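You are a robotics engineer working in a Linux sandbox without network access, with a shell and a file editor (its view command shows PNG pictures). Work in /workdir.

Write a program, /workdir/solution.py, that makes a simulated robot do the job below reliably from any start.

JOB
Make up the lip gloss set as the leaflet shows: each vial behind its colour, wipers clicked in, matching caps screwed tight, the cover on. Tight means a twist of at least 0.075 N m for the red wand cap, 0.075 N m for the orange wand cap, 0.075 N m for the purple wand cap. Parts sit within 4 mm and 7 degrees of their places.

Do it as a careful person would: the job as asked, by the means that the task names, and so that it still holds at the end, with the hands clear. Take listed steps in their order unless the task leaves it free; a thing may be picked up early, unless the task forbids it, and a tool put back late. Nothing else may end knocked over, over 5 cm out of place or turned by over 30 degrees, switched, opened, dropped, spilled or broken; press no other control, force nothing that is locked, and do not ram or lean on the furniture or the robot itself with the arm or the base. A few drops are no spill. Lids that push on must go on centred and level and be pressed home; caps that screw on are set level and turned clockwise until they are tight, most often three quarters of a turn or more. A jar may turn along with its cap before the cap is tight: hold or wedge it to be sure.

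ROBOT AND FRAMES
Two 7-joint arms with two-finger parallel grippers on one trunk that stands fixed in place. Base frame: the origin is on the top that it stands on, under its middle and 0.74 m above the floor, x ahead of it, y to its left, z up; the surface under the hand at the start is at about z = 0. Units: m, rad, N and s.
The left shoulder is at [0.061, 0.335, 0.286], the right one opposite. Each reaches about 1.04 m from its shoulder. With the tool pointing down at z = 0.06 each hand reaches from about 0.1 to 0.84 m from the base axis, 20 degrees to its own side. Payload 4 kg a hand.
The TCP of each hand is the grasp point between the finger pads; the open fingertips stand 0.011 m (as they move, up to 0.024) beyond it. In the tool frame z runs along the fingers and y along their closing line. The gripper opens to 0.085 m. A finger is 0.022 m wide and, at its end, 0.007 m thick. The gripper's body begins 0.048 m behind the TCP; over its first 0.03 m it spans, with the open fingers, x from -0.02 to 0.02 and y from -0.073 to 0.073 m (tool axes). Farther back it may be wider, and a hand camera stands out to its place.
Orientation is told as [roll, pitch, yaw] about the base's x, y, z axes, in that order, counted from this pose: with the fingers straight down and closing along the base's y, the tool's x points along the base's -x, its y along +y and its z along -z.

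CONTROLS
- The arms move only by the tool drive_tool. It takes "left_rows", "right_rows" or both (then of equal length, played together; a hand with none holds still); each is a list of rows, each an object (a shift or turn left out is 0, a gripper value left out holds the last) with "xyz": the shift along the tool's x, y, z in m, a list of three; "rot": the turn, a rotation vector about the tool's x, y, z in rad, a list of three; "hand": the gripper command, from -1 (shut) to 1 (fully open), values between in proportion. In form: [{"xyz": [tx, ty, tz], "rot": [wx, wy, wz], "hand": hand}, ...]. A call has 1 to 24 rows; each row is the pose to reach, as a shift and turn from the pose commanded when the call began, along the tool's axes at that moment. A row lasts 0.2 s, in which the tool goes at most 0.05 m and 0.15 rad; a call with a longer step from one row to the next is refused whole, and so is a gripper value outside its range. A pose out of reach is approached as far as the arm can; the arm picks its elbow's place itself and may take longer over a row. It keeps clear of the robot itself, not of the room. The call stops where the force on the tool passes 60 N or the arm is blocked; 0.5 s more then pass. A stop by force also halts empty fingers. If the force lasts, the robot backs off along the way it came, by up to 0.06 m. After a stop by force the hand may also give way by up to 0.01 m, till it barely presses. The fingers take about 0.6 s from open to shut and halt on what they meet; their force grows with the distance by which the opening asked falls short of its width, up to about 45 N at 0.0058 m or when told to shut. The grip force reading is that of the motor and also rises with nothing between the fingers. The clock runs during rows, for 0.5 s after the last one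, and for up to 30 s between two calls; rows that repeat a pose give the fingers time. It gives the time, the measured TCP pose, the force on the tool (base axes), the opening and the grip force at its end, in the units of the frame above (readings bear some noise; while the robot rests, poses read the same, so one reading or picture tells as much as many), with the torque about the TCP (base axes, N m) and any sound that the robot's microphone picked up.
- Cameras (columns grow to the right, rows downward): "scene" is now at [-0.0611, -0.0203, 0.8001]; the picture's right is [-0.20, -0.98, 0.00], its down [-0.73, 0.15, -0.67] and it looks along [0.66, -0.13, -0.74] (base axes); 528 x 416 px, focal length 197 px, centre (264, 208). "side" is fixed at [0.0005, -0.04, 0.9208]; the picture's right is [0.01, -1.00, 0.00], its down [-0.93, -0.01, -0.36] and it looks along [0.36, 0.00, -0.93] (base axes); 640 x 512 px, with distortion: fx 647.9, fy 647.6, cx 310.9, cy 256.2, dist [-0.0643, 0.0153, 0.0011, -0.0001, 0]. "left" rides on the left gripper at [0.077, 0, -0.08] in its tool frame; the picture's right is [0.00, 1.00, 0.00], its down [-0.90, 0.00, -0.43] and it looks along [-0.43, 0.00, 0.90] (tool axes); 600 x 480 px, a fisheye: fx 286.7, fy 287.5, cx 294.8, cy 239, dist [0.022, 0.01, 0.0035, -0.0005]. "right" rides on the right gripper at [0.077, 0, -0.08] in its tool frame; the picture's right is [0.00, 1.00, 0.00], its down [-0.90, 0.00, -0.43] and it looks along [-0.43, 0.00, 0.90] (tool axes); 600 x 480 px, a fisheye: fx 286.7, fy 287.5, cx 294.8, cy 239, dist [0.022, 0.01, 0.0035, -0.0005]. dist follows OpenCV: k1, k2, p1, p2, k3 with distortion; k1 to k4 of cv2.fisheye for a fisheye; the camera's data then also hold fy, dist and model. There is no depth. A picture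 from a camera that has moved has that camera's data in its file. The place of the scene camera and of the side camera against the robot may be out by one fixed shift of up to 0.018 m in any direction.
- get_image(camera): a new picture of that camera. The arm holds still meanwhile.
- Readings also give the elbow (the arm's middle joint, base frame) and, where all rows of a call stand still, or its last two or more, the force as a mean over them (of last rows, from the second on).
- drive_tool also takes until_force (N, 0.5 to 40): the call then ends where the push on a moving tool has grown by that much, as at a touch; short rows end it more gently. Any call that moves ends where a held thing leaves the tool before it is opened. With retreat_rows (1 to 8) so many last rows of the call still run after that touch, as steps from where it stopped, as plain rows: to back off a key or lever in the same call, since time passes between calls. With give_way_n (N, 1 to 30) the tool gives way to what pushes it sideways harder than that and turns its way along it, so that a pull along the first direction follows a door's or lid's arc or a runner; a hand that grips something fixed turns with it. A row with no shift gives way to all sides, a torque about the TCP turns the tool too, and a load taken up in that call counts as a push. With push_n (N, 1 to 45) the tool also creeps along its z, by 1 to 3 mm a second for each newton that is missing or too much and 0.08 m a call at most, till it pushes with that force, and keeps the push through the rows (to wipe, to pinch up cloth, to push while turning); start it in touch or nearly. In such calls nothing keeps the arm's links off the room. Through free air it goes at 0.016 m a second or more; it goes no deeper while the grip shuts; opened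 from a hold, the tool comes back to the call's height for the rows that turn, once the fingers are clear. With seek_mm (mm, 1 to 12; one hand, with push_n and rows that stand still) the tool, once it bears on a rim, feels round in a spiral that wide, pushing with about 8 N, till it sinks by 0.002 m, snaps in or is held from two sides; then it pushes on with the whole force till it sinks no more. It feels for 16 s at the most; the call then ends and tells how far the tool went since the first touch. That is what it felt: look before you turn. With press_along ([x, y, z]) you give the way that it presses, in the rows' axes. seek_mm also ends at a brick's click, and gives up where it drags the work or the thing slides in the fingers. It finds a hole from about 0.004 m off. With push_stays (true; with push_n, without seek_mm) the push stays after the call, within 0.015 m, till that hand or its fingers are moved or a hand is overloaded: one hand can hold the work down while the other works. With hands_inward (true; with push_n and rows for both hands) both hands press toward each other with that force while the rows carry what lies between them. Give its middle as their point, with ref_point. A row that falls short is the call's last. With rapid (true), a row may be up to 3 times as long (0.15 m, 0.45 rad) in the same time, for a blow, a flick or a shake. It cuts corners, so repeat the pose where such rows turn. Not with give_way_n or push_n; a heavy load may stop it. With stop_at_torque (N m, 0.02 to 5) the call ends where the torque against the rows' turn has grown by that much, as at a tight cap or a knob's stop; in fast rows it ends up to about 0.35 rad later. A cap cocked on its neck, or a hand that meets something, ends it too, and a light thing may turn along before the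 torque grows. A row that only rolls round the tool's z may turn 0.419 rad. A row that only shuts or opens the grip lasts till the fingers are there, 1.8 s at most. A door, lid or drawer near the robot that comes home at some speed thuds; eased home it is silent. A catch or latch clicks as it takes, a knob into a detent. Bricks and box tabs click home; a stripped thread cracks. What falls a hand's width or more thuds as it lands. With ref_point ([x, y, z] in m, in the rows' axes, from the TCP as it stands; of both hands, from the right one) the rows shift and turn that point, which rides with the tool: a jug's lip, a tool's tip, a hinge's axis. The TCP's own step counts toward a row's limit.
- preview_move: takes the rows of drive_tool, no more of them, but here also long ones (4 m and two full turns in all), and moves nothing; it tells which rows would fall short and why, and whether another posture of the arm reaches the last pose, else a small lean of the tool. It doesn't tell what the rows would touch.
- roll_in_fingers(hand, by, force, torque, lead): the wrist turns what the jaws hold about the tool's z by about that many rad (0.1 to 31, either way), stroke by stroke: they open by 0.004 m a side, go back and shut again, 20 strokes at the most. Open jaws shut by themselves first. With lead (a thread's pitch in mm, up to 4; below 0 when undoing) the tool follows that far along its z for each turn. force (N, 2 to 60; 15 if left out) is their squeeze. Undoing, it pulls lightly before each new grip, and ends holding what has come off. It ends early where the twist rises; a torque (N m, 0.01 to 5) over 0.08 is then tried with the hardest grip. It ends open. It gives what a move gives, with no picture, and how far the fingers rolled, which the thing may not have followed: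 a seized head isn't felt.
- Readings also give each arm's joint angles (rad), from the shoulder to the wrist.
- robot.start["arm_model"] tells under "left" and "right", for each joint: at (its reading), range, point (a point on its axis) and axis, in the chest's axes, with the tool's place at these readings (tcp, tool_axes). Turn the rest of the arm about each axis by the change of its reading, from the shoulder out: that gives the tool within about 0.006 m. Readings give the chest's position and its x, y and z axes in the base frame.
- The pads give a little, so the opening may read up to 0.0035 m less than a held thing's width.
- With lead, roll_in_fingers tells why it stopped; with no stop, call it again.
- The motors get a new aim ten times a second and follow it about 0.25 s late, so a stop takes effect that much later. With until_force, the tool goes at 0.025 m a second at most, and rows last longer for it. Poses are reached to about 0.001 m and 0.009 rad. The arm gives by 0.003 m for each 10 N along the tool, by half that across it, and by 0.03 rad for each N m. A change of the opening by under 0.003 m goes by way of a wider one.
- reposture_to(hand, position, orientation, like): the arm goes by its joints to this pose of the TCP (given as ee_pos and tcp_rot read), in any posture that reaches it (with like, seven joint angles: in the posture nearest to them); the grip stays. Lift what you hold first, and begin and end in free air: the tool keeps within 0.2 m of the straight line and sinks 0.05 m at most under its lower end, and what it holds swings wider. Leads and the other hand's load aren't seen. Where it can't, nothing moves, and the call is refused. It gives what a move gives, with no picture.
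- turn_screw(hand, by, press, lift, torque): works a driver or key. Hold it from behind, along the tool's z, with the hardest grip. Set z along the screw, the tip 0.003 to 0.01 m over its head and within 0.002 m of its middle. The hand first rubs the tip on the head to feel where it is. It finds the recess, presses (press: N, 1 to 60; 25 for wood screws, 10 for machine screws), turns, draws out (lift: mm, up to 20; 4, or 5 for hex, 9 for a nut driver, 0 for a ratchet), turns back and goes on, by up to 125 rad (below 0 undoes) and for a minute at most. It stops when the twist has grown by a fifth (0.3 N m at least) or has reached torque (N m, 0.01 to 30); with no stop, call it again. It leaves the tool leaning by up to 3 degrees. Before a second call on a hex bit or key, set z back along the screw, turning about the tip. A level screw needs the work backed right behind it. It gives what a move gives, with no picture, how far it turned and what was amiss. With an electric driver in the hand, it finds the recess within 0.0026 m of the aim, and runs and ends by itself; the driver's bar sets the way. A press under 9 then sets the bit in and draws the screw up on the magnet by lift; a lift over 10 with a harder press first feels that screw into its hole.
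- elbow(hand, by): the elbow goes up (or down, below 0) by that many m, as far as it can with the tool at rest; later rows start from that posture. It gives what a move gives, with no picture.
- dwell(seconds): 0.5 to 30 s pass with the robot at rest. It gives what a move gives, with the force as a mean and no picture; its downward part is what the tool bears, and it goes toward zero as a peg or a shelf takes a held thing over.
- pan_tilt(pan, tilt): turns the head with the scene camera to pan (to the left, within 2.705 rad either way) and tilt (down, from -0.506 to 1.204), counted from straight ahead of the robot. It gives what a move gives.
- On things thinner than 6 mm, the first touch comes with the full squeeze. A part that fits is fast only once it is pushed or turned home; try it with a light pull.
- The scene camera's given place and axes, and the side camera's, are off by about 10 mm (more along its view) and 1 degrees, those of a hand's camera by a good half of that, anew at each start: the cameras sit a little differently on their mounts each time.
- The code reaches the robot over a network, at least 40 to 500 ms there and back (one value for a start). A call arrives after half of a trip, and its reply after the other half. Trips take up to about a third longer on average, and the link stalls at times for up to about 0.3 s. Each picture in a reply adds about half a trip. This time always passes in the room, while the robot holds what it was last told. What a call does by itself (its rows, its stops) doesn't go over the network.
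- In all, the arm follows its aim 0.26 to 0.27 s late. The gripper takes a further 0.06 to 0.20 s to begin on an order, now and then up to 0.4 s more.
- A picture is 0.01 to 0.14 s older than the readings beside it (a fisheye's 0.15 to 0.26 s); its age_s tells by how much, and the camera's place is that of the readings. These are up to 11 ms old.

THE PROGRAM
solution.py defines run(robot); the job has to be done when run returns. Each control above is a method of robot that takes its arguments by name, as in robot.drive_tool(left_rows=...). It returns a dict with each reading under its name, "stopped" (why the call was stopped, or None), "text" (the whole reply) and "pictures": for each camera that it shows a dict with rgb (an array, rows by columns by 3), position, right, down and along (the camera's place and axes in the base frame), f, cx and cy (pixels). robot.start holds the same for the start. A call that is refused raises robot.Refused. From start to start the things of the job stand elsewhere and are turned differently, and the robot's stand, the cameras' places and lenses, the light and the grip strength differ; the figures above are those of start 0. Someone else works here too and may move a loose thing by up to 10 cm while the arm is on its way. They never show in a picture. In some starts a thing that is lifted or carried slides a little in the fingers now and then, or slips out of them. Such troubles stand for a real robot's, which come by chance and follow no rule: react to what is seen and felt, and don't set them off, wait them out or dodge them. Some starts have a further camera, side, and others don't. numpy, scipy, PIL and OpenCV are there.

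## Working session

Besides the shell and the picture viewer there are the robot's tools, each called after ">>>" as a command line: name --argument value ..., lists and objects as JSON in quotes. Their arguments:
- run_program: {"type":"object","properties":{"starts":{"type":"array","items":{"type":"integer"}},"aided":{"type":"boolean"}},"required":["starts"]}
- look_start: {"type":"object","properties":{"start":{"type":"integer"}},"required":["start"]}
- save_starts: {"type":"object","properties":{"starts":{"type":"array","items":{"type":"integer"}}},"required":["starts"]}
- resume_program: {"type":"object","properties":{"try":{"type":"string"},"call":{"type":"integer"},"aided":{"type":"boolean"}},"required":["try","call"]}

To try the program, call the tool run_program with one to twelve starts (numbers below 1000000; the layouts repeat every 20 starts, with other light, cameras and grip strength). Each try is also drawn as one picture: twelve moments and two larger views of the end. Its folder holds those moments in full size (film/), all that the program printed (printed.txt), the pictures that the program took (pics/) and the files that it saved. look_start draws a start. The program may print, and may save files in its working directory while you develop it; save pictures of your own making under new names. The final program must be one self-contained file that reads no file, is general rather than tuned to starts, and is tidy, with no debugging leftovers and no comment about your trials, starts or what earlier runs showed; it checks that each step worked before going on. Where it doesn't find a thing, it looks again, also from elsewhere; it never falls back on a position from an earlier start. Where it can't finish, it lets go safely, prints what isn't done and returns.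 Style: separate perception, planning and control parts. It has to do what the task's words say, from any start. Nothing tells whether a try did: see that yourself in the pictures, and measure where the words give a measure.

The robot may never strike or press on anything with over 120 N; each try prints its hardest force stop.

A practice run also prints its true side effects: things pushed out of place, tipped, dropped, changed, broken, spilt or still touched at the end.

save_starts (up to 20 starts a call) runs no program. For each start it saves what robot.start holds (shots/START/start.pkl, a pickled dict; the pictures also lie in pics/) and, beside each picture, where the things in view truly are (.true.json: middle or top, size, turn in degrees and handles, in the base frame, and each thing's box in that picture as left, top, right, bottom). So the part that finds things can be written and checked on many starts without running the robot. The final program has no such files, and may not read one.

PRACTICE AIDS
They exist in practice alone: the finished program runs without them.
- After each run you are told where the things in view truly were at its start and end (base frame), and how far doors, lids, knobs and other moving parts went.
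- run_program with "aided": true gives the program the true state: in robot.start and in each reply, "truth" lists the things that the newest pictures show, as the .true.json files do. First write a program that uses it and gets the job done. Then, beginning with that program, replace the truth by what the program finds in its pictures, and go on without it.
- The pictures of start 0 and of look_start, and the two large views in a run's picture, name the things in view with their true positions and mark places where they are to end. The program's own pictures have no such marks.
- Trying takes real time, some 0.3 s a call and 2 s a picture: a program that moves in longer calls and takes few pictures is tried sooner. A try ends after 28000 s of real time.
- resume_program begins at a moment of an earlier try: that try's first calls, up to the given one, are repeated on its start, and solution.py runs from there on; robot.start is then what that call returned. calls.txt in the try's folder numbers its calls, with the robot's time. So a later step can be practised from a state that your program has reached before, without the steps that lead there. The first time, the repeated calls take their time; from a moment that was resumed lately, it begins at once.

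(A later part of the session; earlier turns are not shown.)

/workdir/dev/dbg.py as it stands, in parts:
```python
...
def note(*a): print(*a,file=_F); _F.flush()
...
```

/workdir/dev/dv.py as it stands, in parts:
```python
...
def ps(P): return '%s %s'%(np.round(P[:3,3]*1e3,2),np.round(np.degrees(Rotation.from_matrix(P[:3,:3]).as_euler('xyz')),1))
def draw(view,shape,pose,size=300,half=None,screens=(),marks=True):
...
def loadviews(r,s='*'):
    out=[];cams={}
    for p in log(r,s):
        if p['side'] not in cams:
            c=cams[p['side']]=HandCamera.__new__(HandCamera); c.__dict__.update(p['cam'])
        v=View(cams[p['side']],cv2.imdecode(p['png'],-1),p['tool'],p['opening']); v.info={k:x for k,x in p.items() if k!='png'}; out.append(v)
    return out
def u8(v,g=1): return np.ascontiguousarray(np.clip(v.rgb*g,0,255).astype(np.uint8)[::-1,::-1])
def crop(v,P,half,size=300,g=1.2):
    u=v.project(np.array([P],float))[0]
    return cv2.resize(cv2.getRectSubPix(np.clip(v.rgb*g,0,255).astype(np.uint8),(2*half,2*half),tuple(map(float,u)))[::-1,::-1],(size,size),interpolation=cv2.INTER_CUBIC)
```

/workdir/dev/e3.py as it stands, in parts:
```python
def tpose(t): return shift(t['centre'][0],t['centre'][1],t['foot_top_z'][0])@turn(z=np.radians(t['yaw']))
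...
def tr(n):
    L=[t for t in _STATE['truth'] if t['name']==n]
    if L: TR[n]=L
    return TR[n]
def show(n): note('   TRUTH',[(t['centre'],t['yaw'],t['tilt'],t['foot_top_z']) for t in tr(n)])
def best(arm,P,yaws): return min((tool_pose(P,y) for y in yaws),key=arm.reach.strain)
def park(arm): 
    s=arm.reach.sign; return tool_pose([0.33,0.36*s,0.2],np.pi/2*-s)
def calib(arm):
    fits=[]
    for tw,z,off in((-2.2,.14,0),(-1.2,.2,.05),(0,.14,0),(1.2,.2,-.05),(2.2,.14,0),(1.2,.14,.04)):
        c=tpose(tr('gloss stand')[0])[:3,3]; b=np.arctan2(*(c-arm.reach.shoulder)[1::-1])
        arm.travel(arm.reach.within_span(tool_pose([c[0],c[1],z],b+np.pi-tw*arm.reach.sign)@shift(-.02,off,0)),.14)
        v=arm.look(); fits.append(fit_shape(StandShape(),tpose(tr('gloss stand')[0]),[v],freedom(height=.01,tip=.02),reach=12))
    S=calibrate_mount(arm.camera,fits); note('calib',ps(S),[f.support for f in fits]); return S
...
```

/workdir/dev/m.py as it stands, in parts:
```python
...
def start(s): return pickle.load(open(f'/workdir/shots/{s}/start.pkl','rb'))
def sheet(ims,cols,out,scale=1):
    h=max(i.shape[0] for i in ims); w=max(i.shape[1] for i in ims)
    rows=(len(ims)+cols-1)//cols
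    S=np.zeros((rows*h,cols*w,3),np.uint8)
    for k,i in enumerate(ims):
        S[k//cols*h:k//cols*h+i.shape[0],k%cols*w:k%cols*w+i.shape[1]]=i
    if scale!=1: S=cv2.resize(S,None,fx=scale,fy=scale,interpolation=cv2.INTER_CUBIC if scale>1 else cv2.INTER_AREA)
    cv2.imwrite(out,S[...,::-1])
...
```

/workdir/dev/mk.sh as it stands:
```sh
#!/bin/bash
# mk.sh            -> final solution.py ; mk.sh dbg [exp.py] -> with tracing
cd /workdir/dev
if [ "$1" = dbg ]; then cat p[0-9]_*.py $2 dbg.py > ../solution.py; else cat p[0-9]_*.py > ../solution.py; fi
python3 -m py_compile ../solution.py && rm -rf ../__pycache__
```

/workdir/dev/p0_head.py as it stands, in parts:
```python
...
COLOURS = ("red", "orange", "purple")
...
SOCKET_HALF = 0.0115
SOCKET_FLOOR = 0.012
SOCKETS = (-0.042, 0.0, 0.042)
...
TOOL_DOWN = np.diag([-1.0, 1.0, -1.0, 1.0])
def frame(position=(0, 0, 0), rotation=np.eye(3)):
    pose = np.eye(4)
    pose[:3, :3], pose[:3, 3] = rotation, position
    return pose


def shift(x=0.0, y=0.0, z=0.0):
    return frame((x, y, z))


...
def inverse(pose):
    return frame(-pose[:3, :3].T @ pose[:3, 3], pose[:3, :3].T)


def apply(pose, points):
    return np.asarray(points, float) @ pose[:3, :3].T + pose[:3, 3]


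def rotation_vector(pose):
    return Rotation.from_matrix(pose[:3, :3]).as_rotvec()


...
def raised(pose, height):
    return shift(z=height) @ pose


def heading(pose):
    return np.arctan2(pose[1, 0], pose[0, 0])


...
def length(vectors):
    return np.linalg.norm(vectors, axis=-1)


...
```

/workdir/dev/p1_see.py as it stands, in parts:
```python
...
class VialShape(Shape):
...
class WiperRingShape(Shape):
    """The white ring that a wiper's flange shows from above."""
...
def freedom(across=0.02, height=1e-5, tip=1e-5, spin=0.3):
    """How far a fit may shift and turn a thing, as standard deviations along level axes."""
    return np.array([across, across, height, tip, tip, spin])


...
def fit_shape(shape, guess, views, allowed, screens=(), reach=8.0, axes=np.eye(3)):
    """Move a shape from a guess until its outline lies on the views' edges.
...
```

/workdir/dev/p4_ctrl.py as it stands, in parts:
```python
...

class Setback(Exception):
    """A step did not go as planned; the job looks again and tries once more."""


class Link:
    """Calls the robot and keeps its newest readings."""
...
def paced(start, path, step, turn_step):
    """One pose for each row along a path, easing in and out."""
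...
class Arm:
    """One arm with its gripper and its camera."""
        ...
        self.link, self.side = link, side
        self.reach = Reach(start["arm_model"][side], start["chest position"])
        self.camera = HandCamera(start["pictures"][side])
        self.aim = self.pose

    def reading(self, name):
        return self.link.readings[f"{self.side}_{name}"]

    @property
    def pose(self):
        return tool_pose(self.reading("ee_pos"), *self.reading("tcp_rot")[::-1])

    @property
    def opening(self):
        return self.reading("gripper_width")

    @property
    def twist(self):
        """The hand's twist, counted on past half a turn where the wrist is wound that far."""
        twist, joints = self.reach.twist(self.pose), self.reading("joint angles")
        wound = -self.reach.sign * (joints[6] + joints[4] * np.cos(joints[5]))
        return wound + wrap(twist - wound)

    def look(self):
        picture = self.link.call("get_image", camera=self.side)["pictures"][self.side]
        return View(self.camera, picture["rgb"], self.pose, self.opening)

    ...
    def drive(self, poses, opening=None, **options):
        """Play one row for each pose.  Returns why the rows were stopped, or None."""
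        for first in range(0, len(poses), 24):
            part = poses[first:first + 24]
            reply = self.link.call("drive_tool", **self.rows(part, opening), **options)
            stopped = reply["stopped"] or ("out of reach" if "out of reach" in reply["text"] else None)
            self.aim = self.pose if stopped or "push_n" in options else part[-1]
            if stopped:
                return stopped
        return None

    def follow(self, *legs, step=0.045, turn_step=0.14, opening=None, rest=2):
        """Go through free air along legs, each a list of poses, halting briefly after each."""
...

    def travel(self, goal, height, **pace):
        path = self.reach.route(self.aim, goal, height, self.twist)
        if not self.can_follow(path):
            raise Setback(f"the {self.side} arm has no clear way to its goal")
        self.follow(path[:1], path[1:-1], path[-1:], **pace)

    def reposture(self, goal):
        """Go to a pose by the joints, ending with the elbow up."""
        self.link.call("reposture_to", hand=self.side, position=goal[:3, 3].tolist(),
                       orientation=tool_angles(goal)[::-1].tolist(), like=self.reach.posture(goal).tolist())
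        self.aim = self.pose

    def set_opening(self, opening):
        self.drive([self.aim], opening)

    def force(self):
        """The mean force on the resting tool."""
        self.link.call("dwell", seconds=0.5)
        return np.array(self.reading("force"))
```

```bash
cd /workdir/dev; cat e3.py dbg.py m.py dv.py tr.sh
```

```text
def tpose(t): return shift(t['centre'][0],t['centre'][1],t['foot_top_z'][0])@turn(z=np.radians(t['yaw']))
TR={}
def tr(n):
    L=[t for t in _STATE['truth'] if t['name']==n]
    if L: TR[n]=L
    return TR[n]
def show(n): note('   TRUTH',[(t['centre'],t['yaw'],t['tilt'],t['foot_top_z']) for t in tr(n)])
def best(arm,P,yaws): return min((tool_pose(P,y) for y in yaws),key=arm.reach.strain)
def park(arm): 
    s=arm.reach.sign; return tool_pose([0.33,0.36*s,0.2],np.pi/2*-s)
def calib(arm):
    fits=[]
    for tw,z,off in((-2.2,.14,0),(-1.2,.2,.05),(0,.14,0),(1.2,.2,-.05),(2.2,.14,0),(1.2,.14,.04)):
        c=tpose(tr('gloss stand')[0])[:3,3]; b=np.arctan2(*(c-arm.reach.shoulder)[1::-1])
        arm.travel(arm.reach.within_span(tool_pose([c[0],c[1],z],b+np.pi-tw*arm.reach.sign)@shift(-.02,off,0)),.14)
        v=arm.look(); fits.append(fit_shape(StandShape(),tpose(tr('gloss stand')[0]),[v],freedom(height=.01,tip=.02),reach=12))
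    S=calibrate_mount(arm.camera,fits); note('calib',ps(S),[f.support for f in fits]); return S
def run(robot):
    link=Link(robot); L,R=Arm(link,'left'),Arm(link,'right')
    for t in robot.start['truth']: tr(t['name'])
    for a in (L,R):
        p=park(a); a.follow([frame(np.r_[p[:2,3],a.pose[2,3]],a.pose[:3,:3])],[frame(p[:3,3],a.pose[:3,:3])]); a.reposture(p); a.look()
    calib(R); R.travel(park(R),.14); S=calib(L)
    sy=heading(S)
    def observer(a,P):
        s=a.reach.sign
        T=tool_pose([0,0,0],np.pi/2*-s,np.radians(80)); T[:3,3]=P+np.array([0,s*.13,-.06]); return T
    for c,x in zip(COLOURS,SOCKETS):
        g=tpose(tr(c+' gloss vial')[0])
        T=best(L,g[:3,3]+[0,0,.032+.024],heading(g)+np.arange(4)*np.pi/2)
        L.travel(raised(T,.06),.14,opening=.036); v=L.look()
        f=fit_shape(VialShape(c),g,[v],freedom()); note('vial',ps(f.pose),f.support)
        T=best(L,f.pose[:3,3]+[0,0,.056],heading(f.pose)+np.arange(4)*np.pi/2)
        L.follow([T],step=.02); L.look(); L.set_opening(.018); L.force(); G=inverse(L.pose)@f.pose; G[1,3]=0; L.look()
        L.follow([raised(T,.1)]); v=L.look()
        f=fit_shape(VialShape(c),L.pose@G,[v],np.array([.003,.003,.003,.02,.1,.02]),axes=L.pose[:3,:3]); note('held',ps(G@TOOL_DOWN),ps(inverse(L.pose)@f.pose@TOOL_DOWN),f.support)
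        T=best(L,apply(S,[x,0,.03+.056]),[sy,sy+np.pi])
        L.travel(raised(T,.008),.165); v=L.look()
        f=fit_shape(StandShape(),S,[v],freedom(),[block(.011,.011,0,.07).moved(L.pose@G)]); note('stand',ps(f.pose),f.support); S=f.pose
        note('offset',ps(inverse(S@shift(x))@L.pose@G))
        L.drive(paced(L.aim,[raised(T,-.03)],.003,.1),until_force=5); L.force(); note('offset',ps(inverse(S@shift(x))@L.pose@G)); L.look()
        if (L.pose@G)[2,3]>.026:
            L.drive([L.aim]*2,push_n=8,seek_mm=3); L.force(); note('offset',ps(inverse(S@shift(x))@L.pose@G))
        L.set_opening(.036); L.follow([raised(L.aim,.08)]); L.look(); show(c+' gloss vial'); show('gloss stand')
    W=[tpose(t) for t in robot.start['truth'] if 'wiper' in t['name']]
    for c,x,g in zip(COLOURS,SOCKETS,W):
        T=best(L,g[:3,3]+[0,0,.011+.024],np.arange(12)*np.pi/6)
        L.travel(raised(T,.06),.14,opening=.03); v=L.look()
        f=fit_shape(WiperRingShape(),g,[v],freedom(spin=1e-5)); note('wiper',ps(f.pose),f.support)
        T[:2,3]=f.pose[:2,3]
        L.follow([T],step=.02); L.look(); L.set_opening(.012); L.force(); G=inverse(L.pose)@f.pose; G[1,3]=0; L.look()
        L.follow([raised(T,.1)]); v=L.look()
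        f=fit_shape(WiperRingShape(),L.pose@G,[v],np.array([.003,.003,.0003,.02,.1,.0001]),axes=L.pose[:3,:3]); note('held',ps(G@TOOL_DOWN),ps(inverse(L.pose)@f.pose@TOOL_DOWN),f.support)
        if c=='red':
            P=np.array([.3,0,.17]); L.travel(tool_pose(P,np.pi/2),.14); R.travel(tool_pose(P+[0,-.1,0.01],np.pi/2,-.5),.18); R.look(); R.travel(park(R),.18)
        V=tpose(tr(c+' gloss vial')[0]); top=V[2,3]+.07
        T=best(L,apply(S,[x,0,top+.035]),[sy,sy+np.pi])
        L.travel(raised(T,.02),.15); v=L.look()
        f=fit_shape(VialShape(c),V,[v],freedom(),[block(.062,.018,0,.029).moved(S)]); note('vial in stand',ps(inverse(S)@f.pose),f.support)
        T[:2,3]=f.pose[:2,3]; L.follow([raised(T,.004)],step=.01)
        note('offset',ps(inverse(S@shift(x))@L.pose@G))
        L.drive(paced(L.aim,[raised(T,-.012)],.002,.1),until_force=3); L.force(); note('offset',ps(inverse(S@shift(x))@L.pose@G)); L.look()
        L.set_opening(.03); L.follow([raised(L.aim,.012)]); L.look(); show('white wiper')
        L.set_opening(0.0)
        L.drive(paced(L.aim,[raised(L.aim,-.02)],.002,.1),until_force=3); L.force()
        for F in (5,10,15,20,30): L.drive([L.aim]*5,push_n=F)
        L.follow([raised(L.aim,.04)]); L.set_opening(.04); L.look(); show('white wiper')
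    L.travel(park(L),.15)
    for c,x in zip(COLOURS,SOCKETS):
        g=raised(tpose(tr(c+' wand cap')[0]),.05)
        T=best(R,g[:3,3]+[0,0,.014+.024],np.arange(12)*np.pi/6)
        R.travel(raised(T,.05),.15,opening=.036); v=R.look()
        f=fit_shape(CapShape(c),g,[v],freedom(spin=1e-5)); note('cap',ps(f.pose),f.support)
        T[:2,3]=f.pose[:2,3]
        R.follow([T],step=.02); R.look(); R.set_opening(.019); R.force(); G=inverse(R.pose)@f.pose; G[1,3]=0; R.look()
        R.follow([raised(T,.1)]); v=R.look()
        f=fit_shape(CapShape(c),R.pose@G,[v],np.array([.003,.003,.003,.02,.1,.0001]),axes=R.pose[:3,:3]); note('held',ps(G@TOOL_DOWN),ps(inverse(R.pose)@f.pose@TOOL_DOWN),f.support)
        if c=='red':
            P=np.array([.3,0,.21]); R.travel(tool_pose(P,-np.pi/2),.2); L.travel(tool_pose(P+[0,.1,-0.02],-np.pi/2,-.5),.18); L.look(); L.travel(park(L),.18)
        V=tpose(tr(c+' gloss vial')[0]); top=V[2,3]+.0715
        T=min((tool_pose(apply(S,[x,0,top+.05+.038]),y) for y in(sy,sy+np.pi)),key=lambda T:-R.reach.twist(T))
        R.travel(raised(T,.01),.205); v=R.look()
        f=fit_shape(WiperRingShape(),shift(*T[:2,3],top-.015),[v],freedom(spin=1e-5)); note('ring',ps(inverse(S)@f.pose),f.support)
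        T[:2,3]=f.pose[:2,3]; R.follow([raised(T,.004)],step=.01)
        R.drive(paced(R.aim,[raised(T,-.065)],.004,.1),until_force=6); R.force(); note('offset',ps(inverse(S@shift(x))@R.pose@G)); R.look(); show(c+' wand cap')
        if c=='red':
            for i in range(12):
                st=R.drive([R.aim@turn(z=.1*k) for k in(1,2,3,4,4,4,4,4)],push_n=8,stop_at_torque=.12)
                if st: break
            R.force(); R.set_opening(.034)
        else:
            link.call('roll_in_fingers',hand='right',by=15.,force=15.,torque=.1,lead=2.); R.aim=R.pose
        R.follow([raised(R.aim,.05)]); R.look(); show(c+' wand cap'); show('gloss stand'); note(tr(c+' wand cap'))
        S=fit_shape(StandShape(),tpose(tr('gloss stand')[0]),[R.look()],freedom()).pose; sy=heading(S)

# ---- development only ----
import pickle as _pk, sys as _sys, traceback as _tb, time as _time
_LOG=[]; _F=open('trace.txt','w'); _STATE={}
np.set_printoptions(linewidth=200,suppress=True,precision=2)
def note(*a): print(*a,file=_F); _F.flush()
def ps(P): return '%s %s'%(np.round(P[:3,3]*1e3,1),np.round(np.degrees(Rotation.from_matrix(P[:3,:3]).as_euler('xyz')),1))
_call=Link.call
def _logged(self,control,**a):
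    _STATE['n']=_STATE.get('n',0)+1
    who='>'.join(f.name for f in _tb.extract_stack()[:-1] if f.filename.endswith('solution.py') and f.name not in('run','_run','drive','<module>','_look','_w') and not f.name.startswith('<'))
    try: r=_call(self,control,**a)
    except Exception as e: note('#%d'%_STATE['n'],who,control,'EXC',e); raise
    if r.get('truth'): _STATE['truth']=r['truth']
    opt={k:(round(v,3) if isinstance(v,float) else v) for k,v in a.items() if not k.endswith('rows') and k not in('like','position','orientation')}
    if 'clock' in r:
        extra=[x for x in r['text'].split('\n') if not x.startswith(('left_','right_','chest','head','clock','truth')) and 'joints allow' not in x and 'stops so far' not in x]
        for h in SIDES:
            if a.get('hand')==h or h+'_rows' in a or (control=='dwell' and h==_STATE.get('h')):
                _STATE['h']=h
                note('#%d'%_STATE['n'],'t=%.0f'%r['clock'],who,opt or '',h[0].upper(),np.array(r[h+'_ee_pos'])*1e3,r[h+'_tcp_rot'],'F',r[h+'_force'],'T',r[h+'_ft_torque'],'w %.1f'%(r[h+'_gripper_width']*1e3),r[h+'_gripper_force'],'q',np.round(r[h+'_joint angles'],1),'|',' / '.join(extra))
    elif control=='preview_move':
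        if 'every' not in r['text']: note('#%d'%_STATE['n'],who,r['text'])
    else: note('#%d'%_STATE['n'],who,'PIC',len(_LOG))
    _STATE['who']=who
    return r
Link.call=_logged
_look0=Arm.look
def _look(self,*a,**k):
    v=_look0(self,*a,**k)
    _LOG.append(dict(side=self.side,png=cv2.imencode('.png',np.clip(v.rgb/v.camera.gain+.5,0,255).astype(np.uint8))[1],tool=v.tool,opening=v.opening,cam=v.camera.__dict__,truth=_STATE.get('truth'),who=_STATE['who'],call=_STATE['n']))
    return v
Arm.look=_look
_run=run
def run(robot):
    _STATE['truth']=robot.start.get('truth')
    try: _run(robot)
    finally: _pk.dump(_LOG,open('log.pkl','wb'))
import json,glob,pickle,numpy as np,cv2
def truth(s):
    T={}
    out=[]
    for f in sorted(glob.glob(f'/workdir/shots/{s}/pics/*.true.json')):
        for t in json.load(open(f))['things']:
            k=(t['name'],tuple(t.get('centre',t.get('top',[]))))
            if k not in T: T[k]=t
    return list(T.values())
def start(s): return pickle.load(open(f'/workdir/shots/{s}/start.pkl','rb'))
def sheet(ims,cols,out,scale=1):
    h=max(i.shape[0] for i in ims); w=max(i.shape[1] for i in ims)
    rows=(len(ims)+cols-1)//cols
    S=np.zeros((rows*h,cols*w,3),np.uint8)
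    for k,i in enumerate(ims):
        S[k//cols*h:k//cols*h+i.shape[0],k%cols*w:k%cols*w+i.shape[1]]=i
    if scale!=1: S=cv2.resize(S,None,fx=scale,fy=scale,interpolation=cv2.INTER_CUBIC if scale>1 else cv2.INTER_AREA)
    cv2.imwrite(out,S[...,::-1])
def log(r,s="*"):
    return pickle.load(open(glob.glob(f'/workdir/runs/{r:03d}_start{s}/log.pkl')[0],'rb'))
import sys,os,glob,types,pickle,time
from m import *
PARTS=sorted(glob.glob('/workdir/dev/p[0-9]_*.py'))
S=types.ModuleType('S'); sys.modules['S']=S
for f in PARTS: exec(compile(open(f).read(),f,'exec'),S.__dict__)
globals().update({k:v for k,v in S.__dict__.items() if not k.startswith('__')})
np.set_printoptions(linewidth=200,suppress=True,precision=2)
def tpose(t): return shift(t['centre'][0],t['centre'][1],t['foot_top_z'][0])@turn(z=np.radians(t['yaw']))
def ps(P): return '%s %s'%(np.round(P[:3,3]*1e3,2),np.round(np.degrees(Rotation.from_matrix(P[:3,:3]).as_euler('xyz')),1))
def draw(view,shape,pose,size=300,half=None,screens=(),marks=True):
    e=match_edges(view,shape,pose,2,screens); u=view.project(apply(pose,e.points))
    if len(u)==0: u=view.project(apply(pose,[shape.middle]))
    c=np.round((u.max(0)+u.min(0))/2); half=half or int((u.max(0)-u.min(0)).max()*.6+8)
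    k=size/(2*half+1)
    M=np.array([[k,0,(half+.5-c[0])*k-.5],[0,k,(half+.5-c[1])*k-.5]])
    im=cv2.warpAffine(np.clip(view.rgb,0,255).astype(np.uint8),M,(size,size),flags=cv2.INTER_CUBIC)
    if marks:
      for p,f in zip(u,e.found&(abs(e.misses(pose))<1.2)):
        q=M@np.r_[p,1]; cv2.circle(im,(int(round(q[0])),int(round(q[1]))),1,(0,255,0) if f else (0,200,255),-1)
    return np.ascontiguousarray(im[::-1,::-1])
def loadviews(r,s='*'):
    out=[];cams={}
    for p in log(r,s):
        if p['side'] not in cams:
            c=cams[p['side']]=HandCamera.__new__(HandCamera); c.__dict__.update(p['cam'])
        v=View(cams[p['side']],cv2.imdecode(p['png'],-1),p['tool'],p['opening']); v.info={k:x for k,x in p.items() if k!='png'}; out.append(v)
    return out
def u8(v,g=1): return np.ascontiguousarray(np.clip(v.rgb*g,0,255).astype(np.uint8)[::-1,::-1])
def crop(v,P,half,size=300,g=1.2):
    u=v.project(np.array([P],float))[0]
    return cv2.resize(cv2.getRectSubPix(np.clip(v.rgb*g,0,255).astype(np.uint8),(2*half,2*half),tuple(map(float,u)))[::-1,::-1],(size,size),interpolation=cv2.INTER_CUBIC)
#!/bin/bash
# tr.sh run start  -> trace without force/torque
sed -E 's/ F \[[^]]*\] T \[[^]]*\]//; s/ +/ /g; s/\[ /[/g' /workdir/runs/$(printf %03d $1)_start$2/trace.txt
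```

```bash
cd /workdir/dev; ./tr.sh 5 5 | grep -v '^#' | cut -c1-220; ls ../runs/005_start5 ../runs/005_start5/film; cat > a5.py <<'E'
from dv import *
V=loadviews(5,5)
def T(v,n): return [t for t in v.info['truth'] if t['name']==n]
ims=[]
for i in (15,16,17,18,19,20,21,22,23,24,25,26): 
    im=u8(V[i],1.1); cv2.putText(im,str(i),(10,30),0,1,(0,255,0),2); ims.append(im)
sheet(ims,4,'/workdir/view/a.png',.7)
E
python3 a5.py
```

```text
calib [296. 172.6 -0. ] [0. 0. 150.2] [np.float64(0.972972972972973), np.float64(0.7445652173913043), np.float64(1.0), np.float64(1.0), np.float64(0.9730941704035875), np.float64(0.9262672811059908)]
calib [296. 172.4 0. ] [0. 0. 150.1] [np.float64(0.925764192139738), np.float64(0.783068783068783), np.float64(0.8043478260869565), np.float64(0.93048128342246), np.float64(0.9912663755458515), np.float64(1.0)]
vial [379.6 376.1 9. ] [0. -0. -75.4] 0.9655172413793104
held [-0.7 0. 56. ] [-0.1 0.3 -89.8] [-1.4 -0.3 57.5] [-0.3 0.5 -89.8] 0.2916666666666667
stand [296.1 172.7 0. ] [0. 0. 148.6] 0.609375
offset [1.7 -0.1 37.1] [0.4 0.3 91.4]
offset [0.6 -0.9 12.7] [0.4 0.3 91.4]
 TRUTH [([0.333, 0.152, 0.048], -120.0, 0, [0.013, 0.083])]
 TRUTH [([0.296, 0.172, 0.015], 150.0, 0, [0.0, 0.03])]
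vial [394.2 322.9 9. ] [-0. -0. -75.6] 1.0
held [-0.2 0. 55.5] [-0.1 0. -90. ] [-1.6 -0.2 57.1] [-0.5 0.3 -89.8] 0.8433734939759037
stand [294.8 170.8 0. ] [0. 0. 152.2] 0.3466666666666667
offset [-0.6 -1.3 38.5] [0. -0.1 88. ]
offset [-0.5 -2.1 12.8] [0.1 -0.1 88. ]
 TRUTH [([0.296, 0.173, 0.048], -120.0, 0, [0.013, 0.083])]
 TRUTH [([0.296, 0.172, 0.015], 150.0, 0, [0.0, 0.03])]
vial [365.8 429.4 9. ] [0. 0. -76.1] 0.875
held [-0.5 0. 56.3] [-0.3 -0.1 -90.1] [-1.3 0. 57.9] [0.5 -0.3 -90.2] 0.373134328358209
stand [295.3 171.3 0. ] [0. 0. 152.6] 0.32098765432098764
offset [0.7 0.5 35.9] [0.2 -0.1 87.3]
offset [0.6 0.1 30.1] [0.2 -0.1 87.3]
offset [0.7 -3.1 12.2] [0.7 -0.1 87.5]
 TRUTH [([0.259, 0.193, 0.048], -120.0, 0, [0.013, 0.083])]
 TRUTH [([0.296, 0.173, 0.015], 150.0, 0, [0.0, 0.03])]
wiper [282.4 400.2 9. ] [-0. -0. 32.] 1.0
held [0.2 0. 35. ] [0. -0. -32.2] [-3.2 -0.2 34.7] [2.4 -3.7 -32.3] 0.2391304347826087
vial in stand [-42.8 -0.2 13. ] [-0. 0. 87.2] 0.868421052631579
offset [-1.3 0.6 86.8] [-0.3 -0. 29.4]
offset [-1.3 -0.3 71.8] [-0.3 -0. 29.4]
 TRUTH [([0.333, 0.152, 0.079], -179.0, 0, [0.072, 0.087]), ([0.31, 0.358, 0.017], -75.0, 0, [0.009, 0.024]), ([0.324, 0.305, 0.017], -75.0, 0, [0.009, 0.024])]
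 TRUTH [([0.332, 0.151, 0.078], -179.0, 0, [0.071, 0.086]), ([0.31, 0.358, 0.017], -75.0, 0, [0.009, 0.024]), ([0.324, 0.305, 0.017], -75.0, 0, [0.009, 0.024])]
wiper [310.3 358. 9. ] [0. -0. -75.] 1.0
held [-1.2 0. 24.1] [-0.2 0.2 75.2] [-5.5 0.8 23.6] [-10. -2.3 75.4] 0.4186046511627907
vial in stand [0.8 -1.8 13. ] [-0. 0. 87.3] 0.8809523809523809
offset [3.2 -2.8 86.7] [0.4 0.6 -77.3]
offset [3.2 -2.7 82.5] [0.4 0.6 -77.3]
 TRUTH [([0.332, 0.151, 0.078], -179.0, 0, [0.071, 0.086]), ([0.298, 0.172, 0.086], 77.0, 59, [0.074, 0.098]), ([0.322, 0.303, 0.017], -77.0, 0, [0.009, 0.024])]
../runs/005_start5:
calls.txt
film
film.png
log.pkl
pics
printed.txt
solution.py
trace.txt

../runs/005_start5/film:
00_0s.png
01_24s.png
02_55s.png
03_72s.png
04_93s.png
05_116s.png
06_140s.png
07_176s.png
08_208s.png
09_248s.png
10_309s.png
11_358s.png
```

View /workdir/view/a.png

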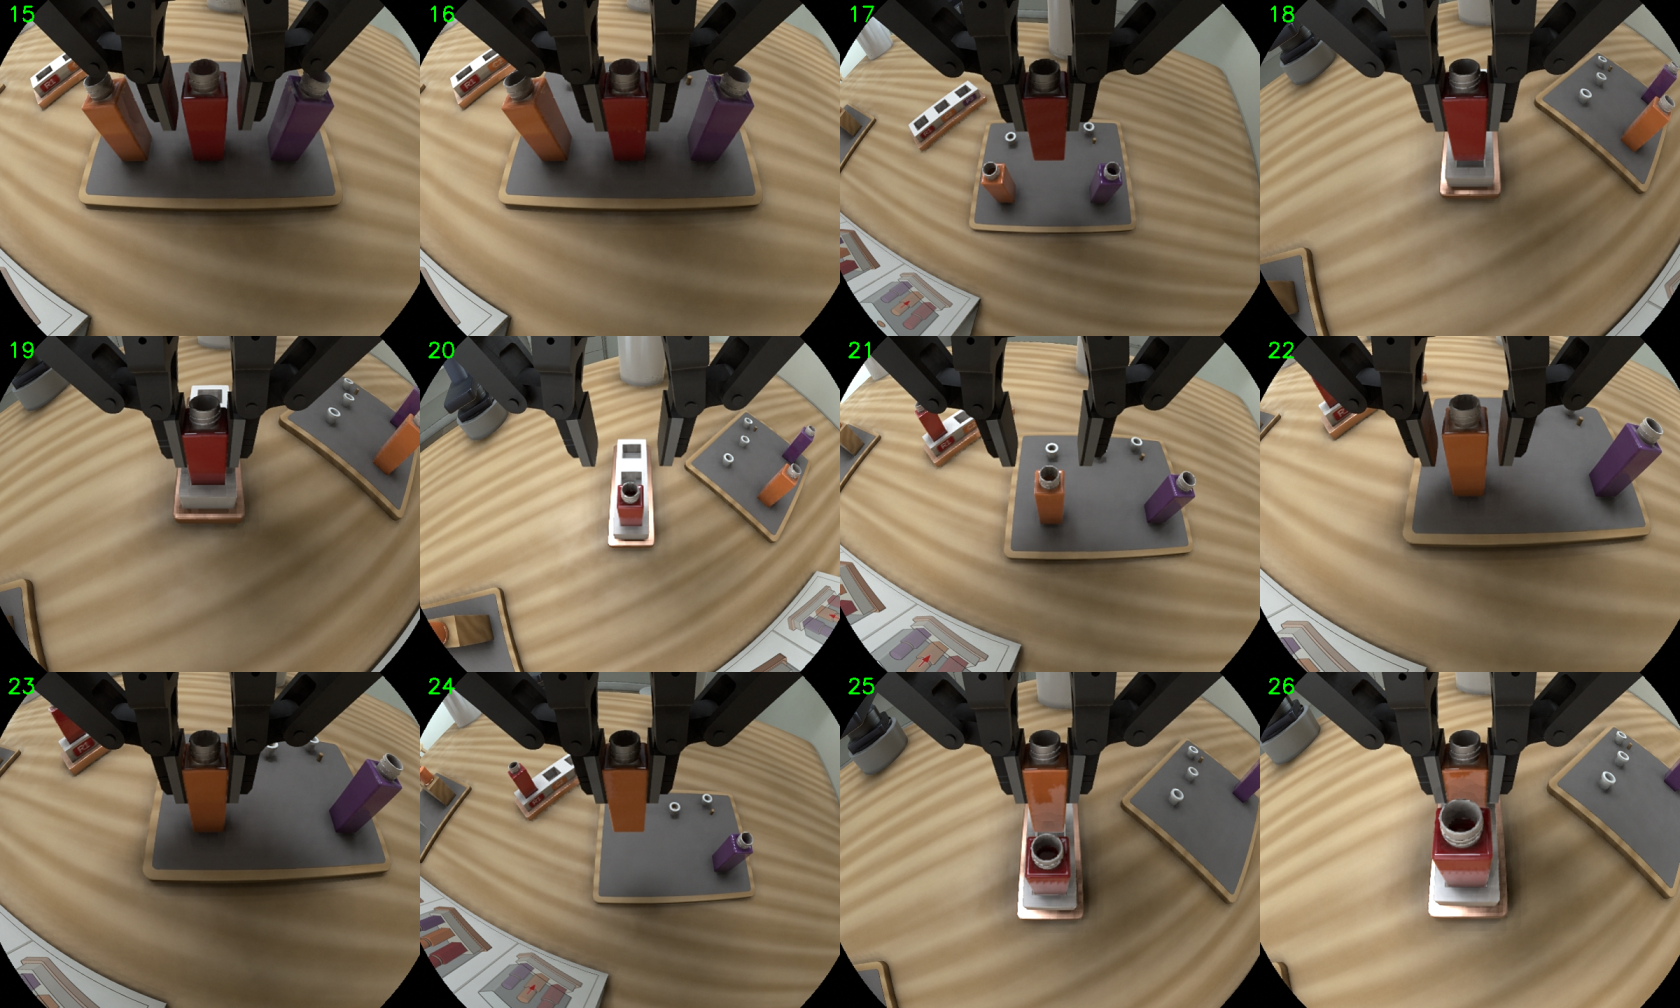

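```bash
cd /workdir/dev; cat > a5.py <<'E'
from dv import *
V=loadviews(5,5)
def T(v,n): return [t for t in v.info['truth'] if t['name']==n]
ims=[]
print(ps(V[17].camera.mount))
for i,c,g in ((17,'red',(-.7,56)),(24,'orange',(-.2,55.5)),(31,'purple',(-.5,56.3))):
    v=V[i]; G=shift(g[0]/1e3,0,g[1]/1e3)@TOOL_DOWN
    ims.append(draw(v,VialShape(c),v.tool@G,450,half=85))
for i,g in ((38,(.2,35)),(47,(-1.2,24.1))):
    v=V[i]; G=shift(g[0]/1e3,0,g[1]/1e3)@TOOL_DOWN
    ims.append(draw(v,WiperRingShape(),v.tool@G,450,half=50))
v=V[39]; ims.append(crop(v,[.3,0,.15],50,450))
v=V[37]; ims.append(draw(v,WiperRingShape(),v.tool@shift(.0002,0,.035)@TOOL_DOWN,450,half=50))
v=V[36]; ims.append(draw(v,WiperRingShape(),v.tool@shift(.0002,0,.035)@TOOL_DOWN,450,half=50))
sheet(ims,4,'/workdir/view/a.png')
E
python3 a5.py
```

```text
[ 76.85  -4.47 -69.59] [-25.7   0.5  89.9]
```

View /workdir/view/a.png

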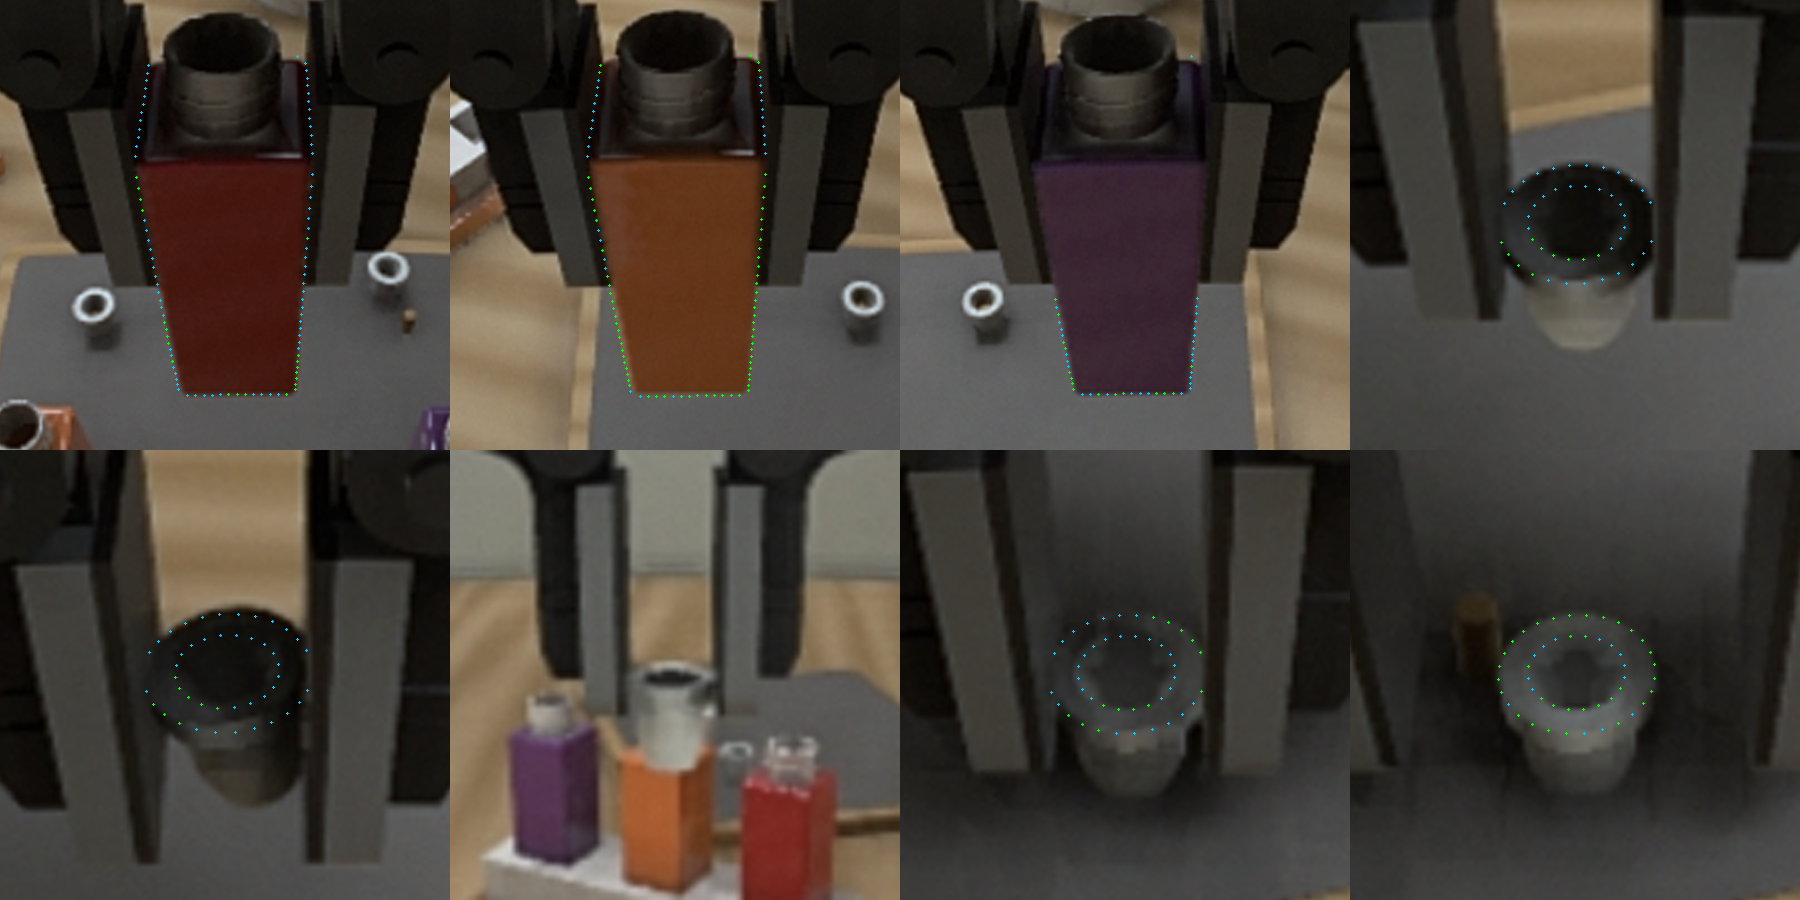

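```bash
cd /workdir/dev; sed -E 's/ T \[[^]]*\]//; s/ q \[[^]]*\]//; s/ +/ /g; s/\[ /[/g' ../runs/005_start5/trace.txt | sed -n '/^wiper \[282/,/^wiper \[310/p' | cut -c1-330
```

```text
wiper [282.4 400.2 9. ] [-0. -0. 32.] 1.0
#109 t=234 follow L [282.6 400.5 44. ] [0.0, 0.0, -0.004] F [0.3, -0.3, 0.3] w 30.5 0.1 | 
#110 look PIC 36
#111 t=236 set_opening L [282.6 400.5 44. ] [0.0, 0.0, -0.004] F [0.4, 0.4, -0.4] w 14.1 6.2 | 
#112 t=238 force {'seconds': 0.5} L [282.6 400.5 44. ] [0.0, 0.0, -0.004] F [0.7, 0.4, -0.1] w 14.1 6.6 | 
#113 look PIC 37
#114 t=241 follow L [283.3 399.6 144. ] [0.0, 0.0, -0.004] F [0.4, -1.3, 0.2] w 14.1 6.1 | 
#115 look PIC 38
held [0.2 0. 35. ] [0. -0. -32.2] [-3.2 -0.2 34.7] [2.4 -3.7 -32.3] 0.2391304347826087
#117 t=248 travel>follow L [293.3 152.1 160.2] [0.003, 0.0, -2.913] F [0.8, 0.2, 0.0] w 14.1 5.9 | 
#118 t=253 travel>follow L [299.5 -0.3 169.6] [-0.002, -0.002, 1.574] F [0.5, -0.5, 0.7] w 14.1 6.2 | 
#120 t=257 travel>follow R [300.9 -99.4 179.8] [-0.003, -0.501, 1.569] F [0.1, 0.8, 0.7] w 85.1 0.0 | 
#121 look PIC 39
#123 t=262 travel>follow R [330.2 -360.7 198.3] [-0.003, -0.003, 1.569] F [0.3, -1.0, 0.4] w 85.1 0.0 | 
#125 t=267 travel>follow L [331.6 152.4 138.7] [-0.004, -0.003, 2.615] F [0.3, -0.2, 0.5] w 14.1 6.1 | 
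#126 look PIC 40
vial in stand [-42.8 -0.2 13. ] [-0. 0. 87.2] 0.868421052631579
#127 t=270 follow L [333.2 150.8 121.8] [-0.004, -0.003, 2.615] F [0.6, 0.6, -0.4] w 14.1 5.8 | 
offset [-1.3 0.6 86.8] [-0.3 -0. 29.4]
#128 t=273 {'until_force': 3} L [333.6 151.6 106.7] [-0.004, -0.003, 2.615] F [-0.4, -1.4, 0.7] w 14.1 6.1 | 
#129 t=275 force {'seconds': 0.5} L [333.6 151.6 106.8] [-0.004, -0.003, 2.615] F [-0.1, -0.3, 1.0] w 14.1 6.3 | 
offset [-1.3 -0.3 71.8] [-0.3 -0. 29.4]
#130 look PIC 41
#131 t=277 set_opening L [333.6 151.6 106.7] [-0.004, -0.003, 2.615] F [0.3, -1.1, 0.4] w 30.2 0.0 | 
#132 t=279 follow L [333.8 151.6 118.5] [-0.004, -0.003, 2.615] F [-0.5, 0.9, -0.2] w 30.2 0.0 | 
#133 look PIC 42
 TRUTH [([0.333, 0.152, 0.079], -179.0, 0, [0.072, 0.087]), ([0.31, 0.358, 0.017], -75.0, 0, [0.009, 0.024]), ([0.324, 0.305, 0.017], -75.0, 0, [0.009, 0.024])]
#134 t=281 set_opening L [333.8 151.6 118.5] [-0.004, -0.003, 2.615] F [0.4, 0.0, 0.3] w 0.0 25.8 | 
#135 t=284 {'until_force': 3} L [333.4 151.9 109.7] [-0.004, -0.003, 2.615] F [0.3, -0.1, -0.6] w 0.0 25.8 | heard: snap / stopped in row 7 (left hand): the force on the tool changed by as much as was asked; the commanded pose now lies on the row's line, as far along as the tool got
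#136 t=285 force {'seconds': 0.5} L [333.5 151.8 109.9] [-0.004, -0.003, 2.615] F [0.1, 0.0, 0.5] w 0.0 25.8 | 
#137 t=287 {'push_n': 5} L [333.5 150.9 109.5] [-0.005, -0.001, 2.615] F [0.0, 0.9, 6.1] w 0.0 21.4 | 
#138 t=289 {'push_n': 10} L [334. 151.2 109.3] [-0.004, 0.0, 2.614] F [-0.9, 1.1, 9.8] w 0.0 21.6 | 
#139 t=291 {'push_n': 15} L [333.9 151. 109.3] [-0.004, 0.0, 2.614] F [-0.7, 0.7, 13.5] w 0.0 21.7 | 
#140 t=293 {'push_n': 20} L [334. 150.7 109.1] [-0.005, 0.0, 2.614] F [-1.1, 1.1, 20.4] w 0.0 22.2 | 
#141 t=295 {'push_n': 30} L [334.3 150.3 109. ] [-0.007, 0.0, 2.615] F [-3.2, 3.2, 29.6] w 0.0 22.3 | 
#142 t=297 follow L [332.6 151.1 137.4] [-0.003, -0.003, 2.614] F [0.6, 0.0, -0.6] w 0.0 25.9 | 
#143 t=299 set_opening L [332.5 151.2 137.3] [-0.003, -0.003, 2.614] F [0.2, -0.5, 1.1] w 40.0 0.1 | 
#144 look PIC 43
 TRUTH [([0.332, 0.151, 0.078], -179.0, 0, [0.071, 0.086]), ([0.31, 0.358, 0.017], -75.0, 0, [0.009, 0.024]), ([0.324, 0.305, 0.017], -75.0, 0, [0.009, 0.024])]
#146 t=306 travel>follow L [314. 312.9 130.9] [-0.009, -0.004, -0.808] F [-0.1, -0.2, 0.7] w 30.0 0.1 | 
#147 t=309 travel>follow L [308.7 359.7 92.7] [-0.01, 0.003, 0.002] F [-0.1, 0.1, 0.3] w 30.0 0.1 | 
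#148 look PIC 44
wiper [310.3 358. 9. ] [0. -0. -75.] 1.0
```

```bash
cd /workdir/dev; python3 - <<'E'
s=open('p4_ctrl.py').read()
s=s.replace('''            self.aim = self.pose if stopped or "push_n" in options else part[-1]
''','''            self.aim = self.unloaded_pose if stopped or "push_n" in options else part[-1]
''')
s=s.replace('''    @property
    def opening(self):''','''    @property
    def unloaded_pose(self):
        """Where the tool would be if the arm did not give way to the force on it."""
        push = self.reading("force") @ self.pose[:3, :3]
        return self.pose @ shift(*(-ARM_GIVE * push * (abs(push) > 2)))

    @property
    def opening(self):''')
s=s.replace('''class Setback(Exception):''','''ARM_GIVE = np.array([0.00015, 0.00015, 0.00035])


class Setback(Exception):''')
s=s.replace('''    def travel(self''','''    def settle(self, goal, point=(0, 0, 0), tolerance=0.0005):
        """Correct in free air until a point that rides with the tool is where the goal puts it."""
        for _ in range(3):
            miss = apply(goal, point) - apply(self.pose, point)
            turned = rotation_vector(inverse(self.pose) @ goal)
            if length(miss[:2]) < tolerance and abs(miss[2]) < 2 * tolerance and length(turned) < 0.009:
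                break
            if length(turned) < 0.009:
                self.aim = shift(*-miss) @ goal
            else:
                self.aim = self.pose
            self.drive([goal] * 2)

    def travel(self''')
open('p4_ctrl.py','w').write(s)
s=open('p0_head.py').read()
s=s.replace('SOCKET_FLOOR = 0.012','SOCKET_FLOOR = 0.013')
open('p0_head.py','w').write(s)
e=open('e3.py').read()
head=e[:e.index('def run(robot)')]
open('eh.py','w').write(head)
open('e4.py','w').write(head+'''
def run(robot):
    link=Link(robot); L,R=Arm(link,'left'),Arm(link,'right')
    for t in robot.start['truth']: tr(t['name'])
    for a in (L,R):
        p=park(a); a.follow([frame(np.r_[p[:2,3],a.pose[2,3]],a.pose[:3,:3])],[frame(p[:3,3],a.pose[:3,:3])]); a.reposture(p); a.look()
    calib(R); R.travel(park(R),.14); S=calib(L)
    note('MOUNTS',L.camera.mount.tolist(),R.camera.mount.tolist(),S.tolist())
    sy=heading(S)
    for c,x in zip(COLOURS,SOCKETS):
        g=tpose(tr(c+' gloss vial')[0])
        T=best(L,g[:3,3]+[0,0,.032+.024],heading(g)+np.arange(4)*np.pi/2)
        L.travel(raised(T,.06),.14,opening=.036); v=L.look()
        f=fit_shape(VialShape(c),g,[v],freedom()); note('vial',ps(f.pose),f.support)
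        T=best(L,f.pose[:3,3]+[0,0,.056],heading(f.pose)+np.arange(4)*np.pi/2)
        L.follow([T],step=.02); L.set_opening(.018); G=inverse(L.pose)@f.pose; G[1,3]=0
        T=best(L,apply(S,[x,0,.03+.056]),[sy,sy+np.pi])@shift(-G[0,3])
        L.travel(raised(T,.004),.165); L.settle(raised(T,.004),G[:3,3])
        note('offset',ps(inverse(S@shift(x))@L.pose@G))
        L.drive(paced(L.aim,[raised(T,-.03)],.003,.1),until_force=5); note('offset',ps(inverse(S@shift(x))@L.pose@G))
        if (L.pose@G)[2,3]>.026:
            L.drive([L.aim]*2,push_n=8,seek_mm=3); L.force(); note('offset',ps(inverse(S@shift(x))@L.pose@G))
        L.set_opening(.036); L.follow([raised(L.aim,.08)]); L.look(); show(c+' gloss vial'); show('gloss stand')
    W=[tpose(t) for t in robot.start['truth'] if 'wiper' in t['name']]
    for c,x,g in zip(COLOURS,SOCKETS,W):
        T=best(L,g[:3,3]+[0,0,.011+.024],np.arange(12)*np.pi/6)
        L.travel(raised(T,.06),.14,opening=.03); v=L.look()
        f=fit_shape(WiperRingShape(),g,[v],freedom(spin=1e-5)); note('wiper',ps(f.pose),f.support)
        T[:2,3]=f.pose[:2,3]
        L.follow([raised(T,.01)],step=.02); L.settle(raised(T,.01)); L.follow([T]); L.look(); L.set_opening(.011); G=inverse(L.pose)@f.pose; G[1,3]=0
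        L.follow([raised(T,.1)]); v=L.look()
        T=best(L,apply(S,[x,0,.083+G[2,3]]),[sy,sy+np.pi])@shift(-G[0,3])
        L.travel(raised(T,.004),.15); L.settle(raised(T,.004),G[:3,3]); v=L.look()
        note('offset',ps(inverse(S@shift(x))@L.pose@G))
        L.drive(paced(L.aim,[raised(T,-.018)],.002,.1),until_force=6); L.force(); note('offset',ps(inverse(S@shift(x))@L.pose@G)); L.look()
        L.set_opening(.03); L.follow([raised(T,0)]); L.look(); show('white wiper')
        L.set_opening(0.004)
        L.drive(paced(L.aim,[raised(L.aim,-.02)],.002,.1),until_force=10); L.force()
        L.follow([raised(L.aim,.04)]); L.set_opening(.04); L.look(); show('white wiper')
    L.travel(park(L),.15)
''')
E
./mk.sh dbg e4.py
```

```text
(no output)
```

>>> run_program --starts '[5]' --aided true

```text
start 5: the program ran to its end; ended at 357 s after 170 calls; force stops 0; side effects: none; picture: runs/006_start5/film.png
truly, at the start (base frame, m): gloss stand middle [0.296, 0.172, 0.015], turned 150.0 degrees; red gloss vial middle [0.381, 0.376, 0.044], turned -75.0 degrees; orange gloss vial middle [0.394, 0.323, 0.044], turned -75.0 degrees; purple gloss vial middle [0.367, 0.43, 0.044], turned -75.0 degrees; clear cover middle [0.449, -0.144, 0.058], turned -100.0 degrees; white wiper middle [0.283, 0.401, 0.017], turned 32.0 degrees; red wand cap middle [0.346, -0.182, 0.055], turned -100.0 degrees; white wiper middle [0.31, 0.358, 0.017], turned -75.0 degrees; orange wand cap middle [0.364, -0.074, 0.055], turned -100.0 degrees; white wiper middle [0.324, 0.305, 0.017], turned -75.0 degrees; purple wand cap middle [0.355, -0.128, 0.055], turned -100.0 degrees; gloss set leaflet middle [0.618, 0.12, 0.133], turned -90.0 degrees; wand board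 middle [0.399, -0.135, 0.032], turned -100.0 degrees; vial board middle [0.347, 0.368, 0.009], turned -75.0 degrees
truly, at the end (base frame, m): gloss stand middle [0.296, 0.172, 0.015], turned 150.0 degrees; red gloss vial middle [0.332, 0.151, 0.048], turned -120.0 degrees; orange gloss vial middle [0.296, 0.172, 0.048], turned -120.0 degrees; purple gloss vial middle [0.26, 0.193, 0.048], turned -120.0 degrees; clear cover middle [0.449, -0.144, 0.058], turned -100.0 degrees; white wiper middle [0.332, 0.151, 0.078], turned -170.0 degrees; red wand cap middle [0.346, -0.182, 0.055], turned -100.0 degrees; white wiper middle [0.296, 0.172, 0.078], turned 77.0 degrees; orange wand cap middle [0.364, -0.074, 0.055], turned -100.0 degrees; white wiper middle [0.26, 0.193, 0.078], turned -104.0 degrees; purple wand cap middle [0.355, -0.128, 0.055], turned -100.0 degrees; vial board middle [0.347, 0.368, 0.009], turned -75.0 degrees; wand board middle [0.399, -0.135, 0.032], turned -100.0 degrees; gloss set leaflet middle [0.618, 0.12, 0.133], turned -90.0 degrees
```

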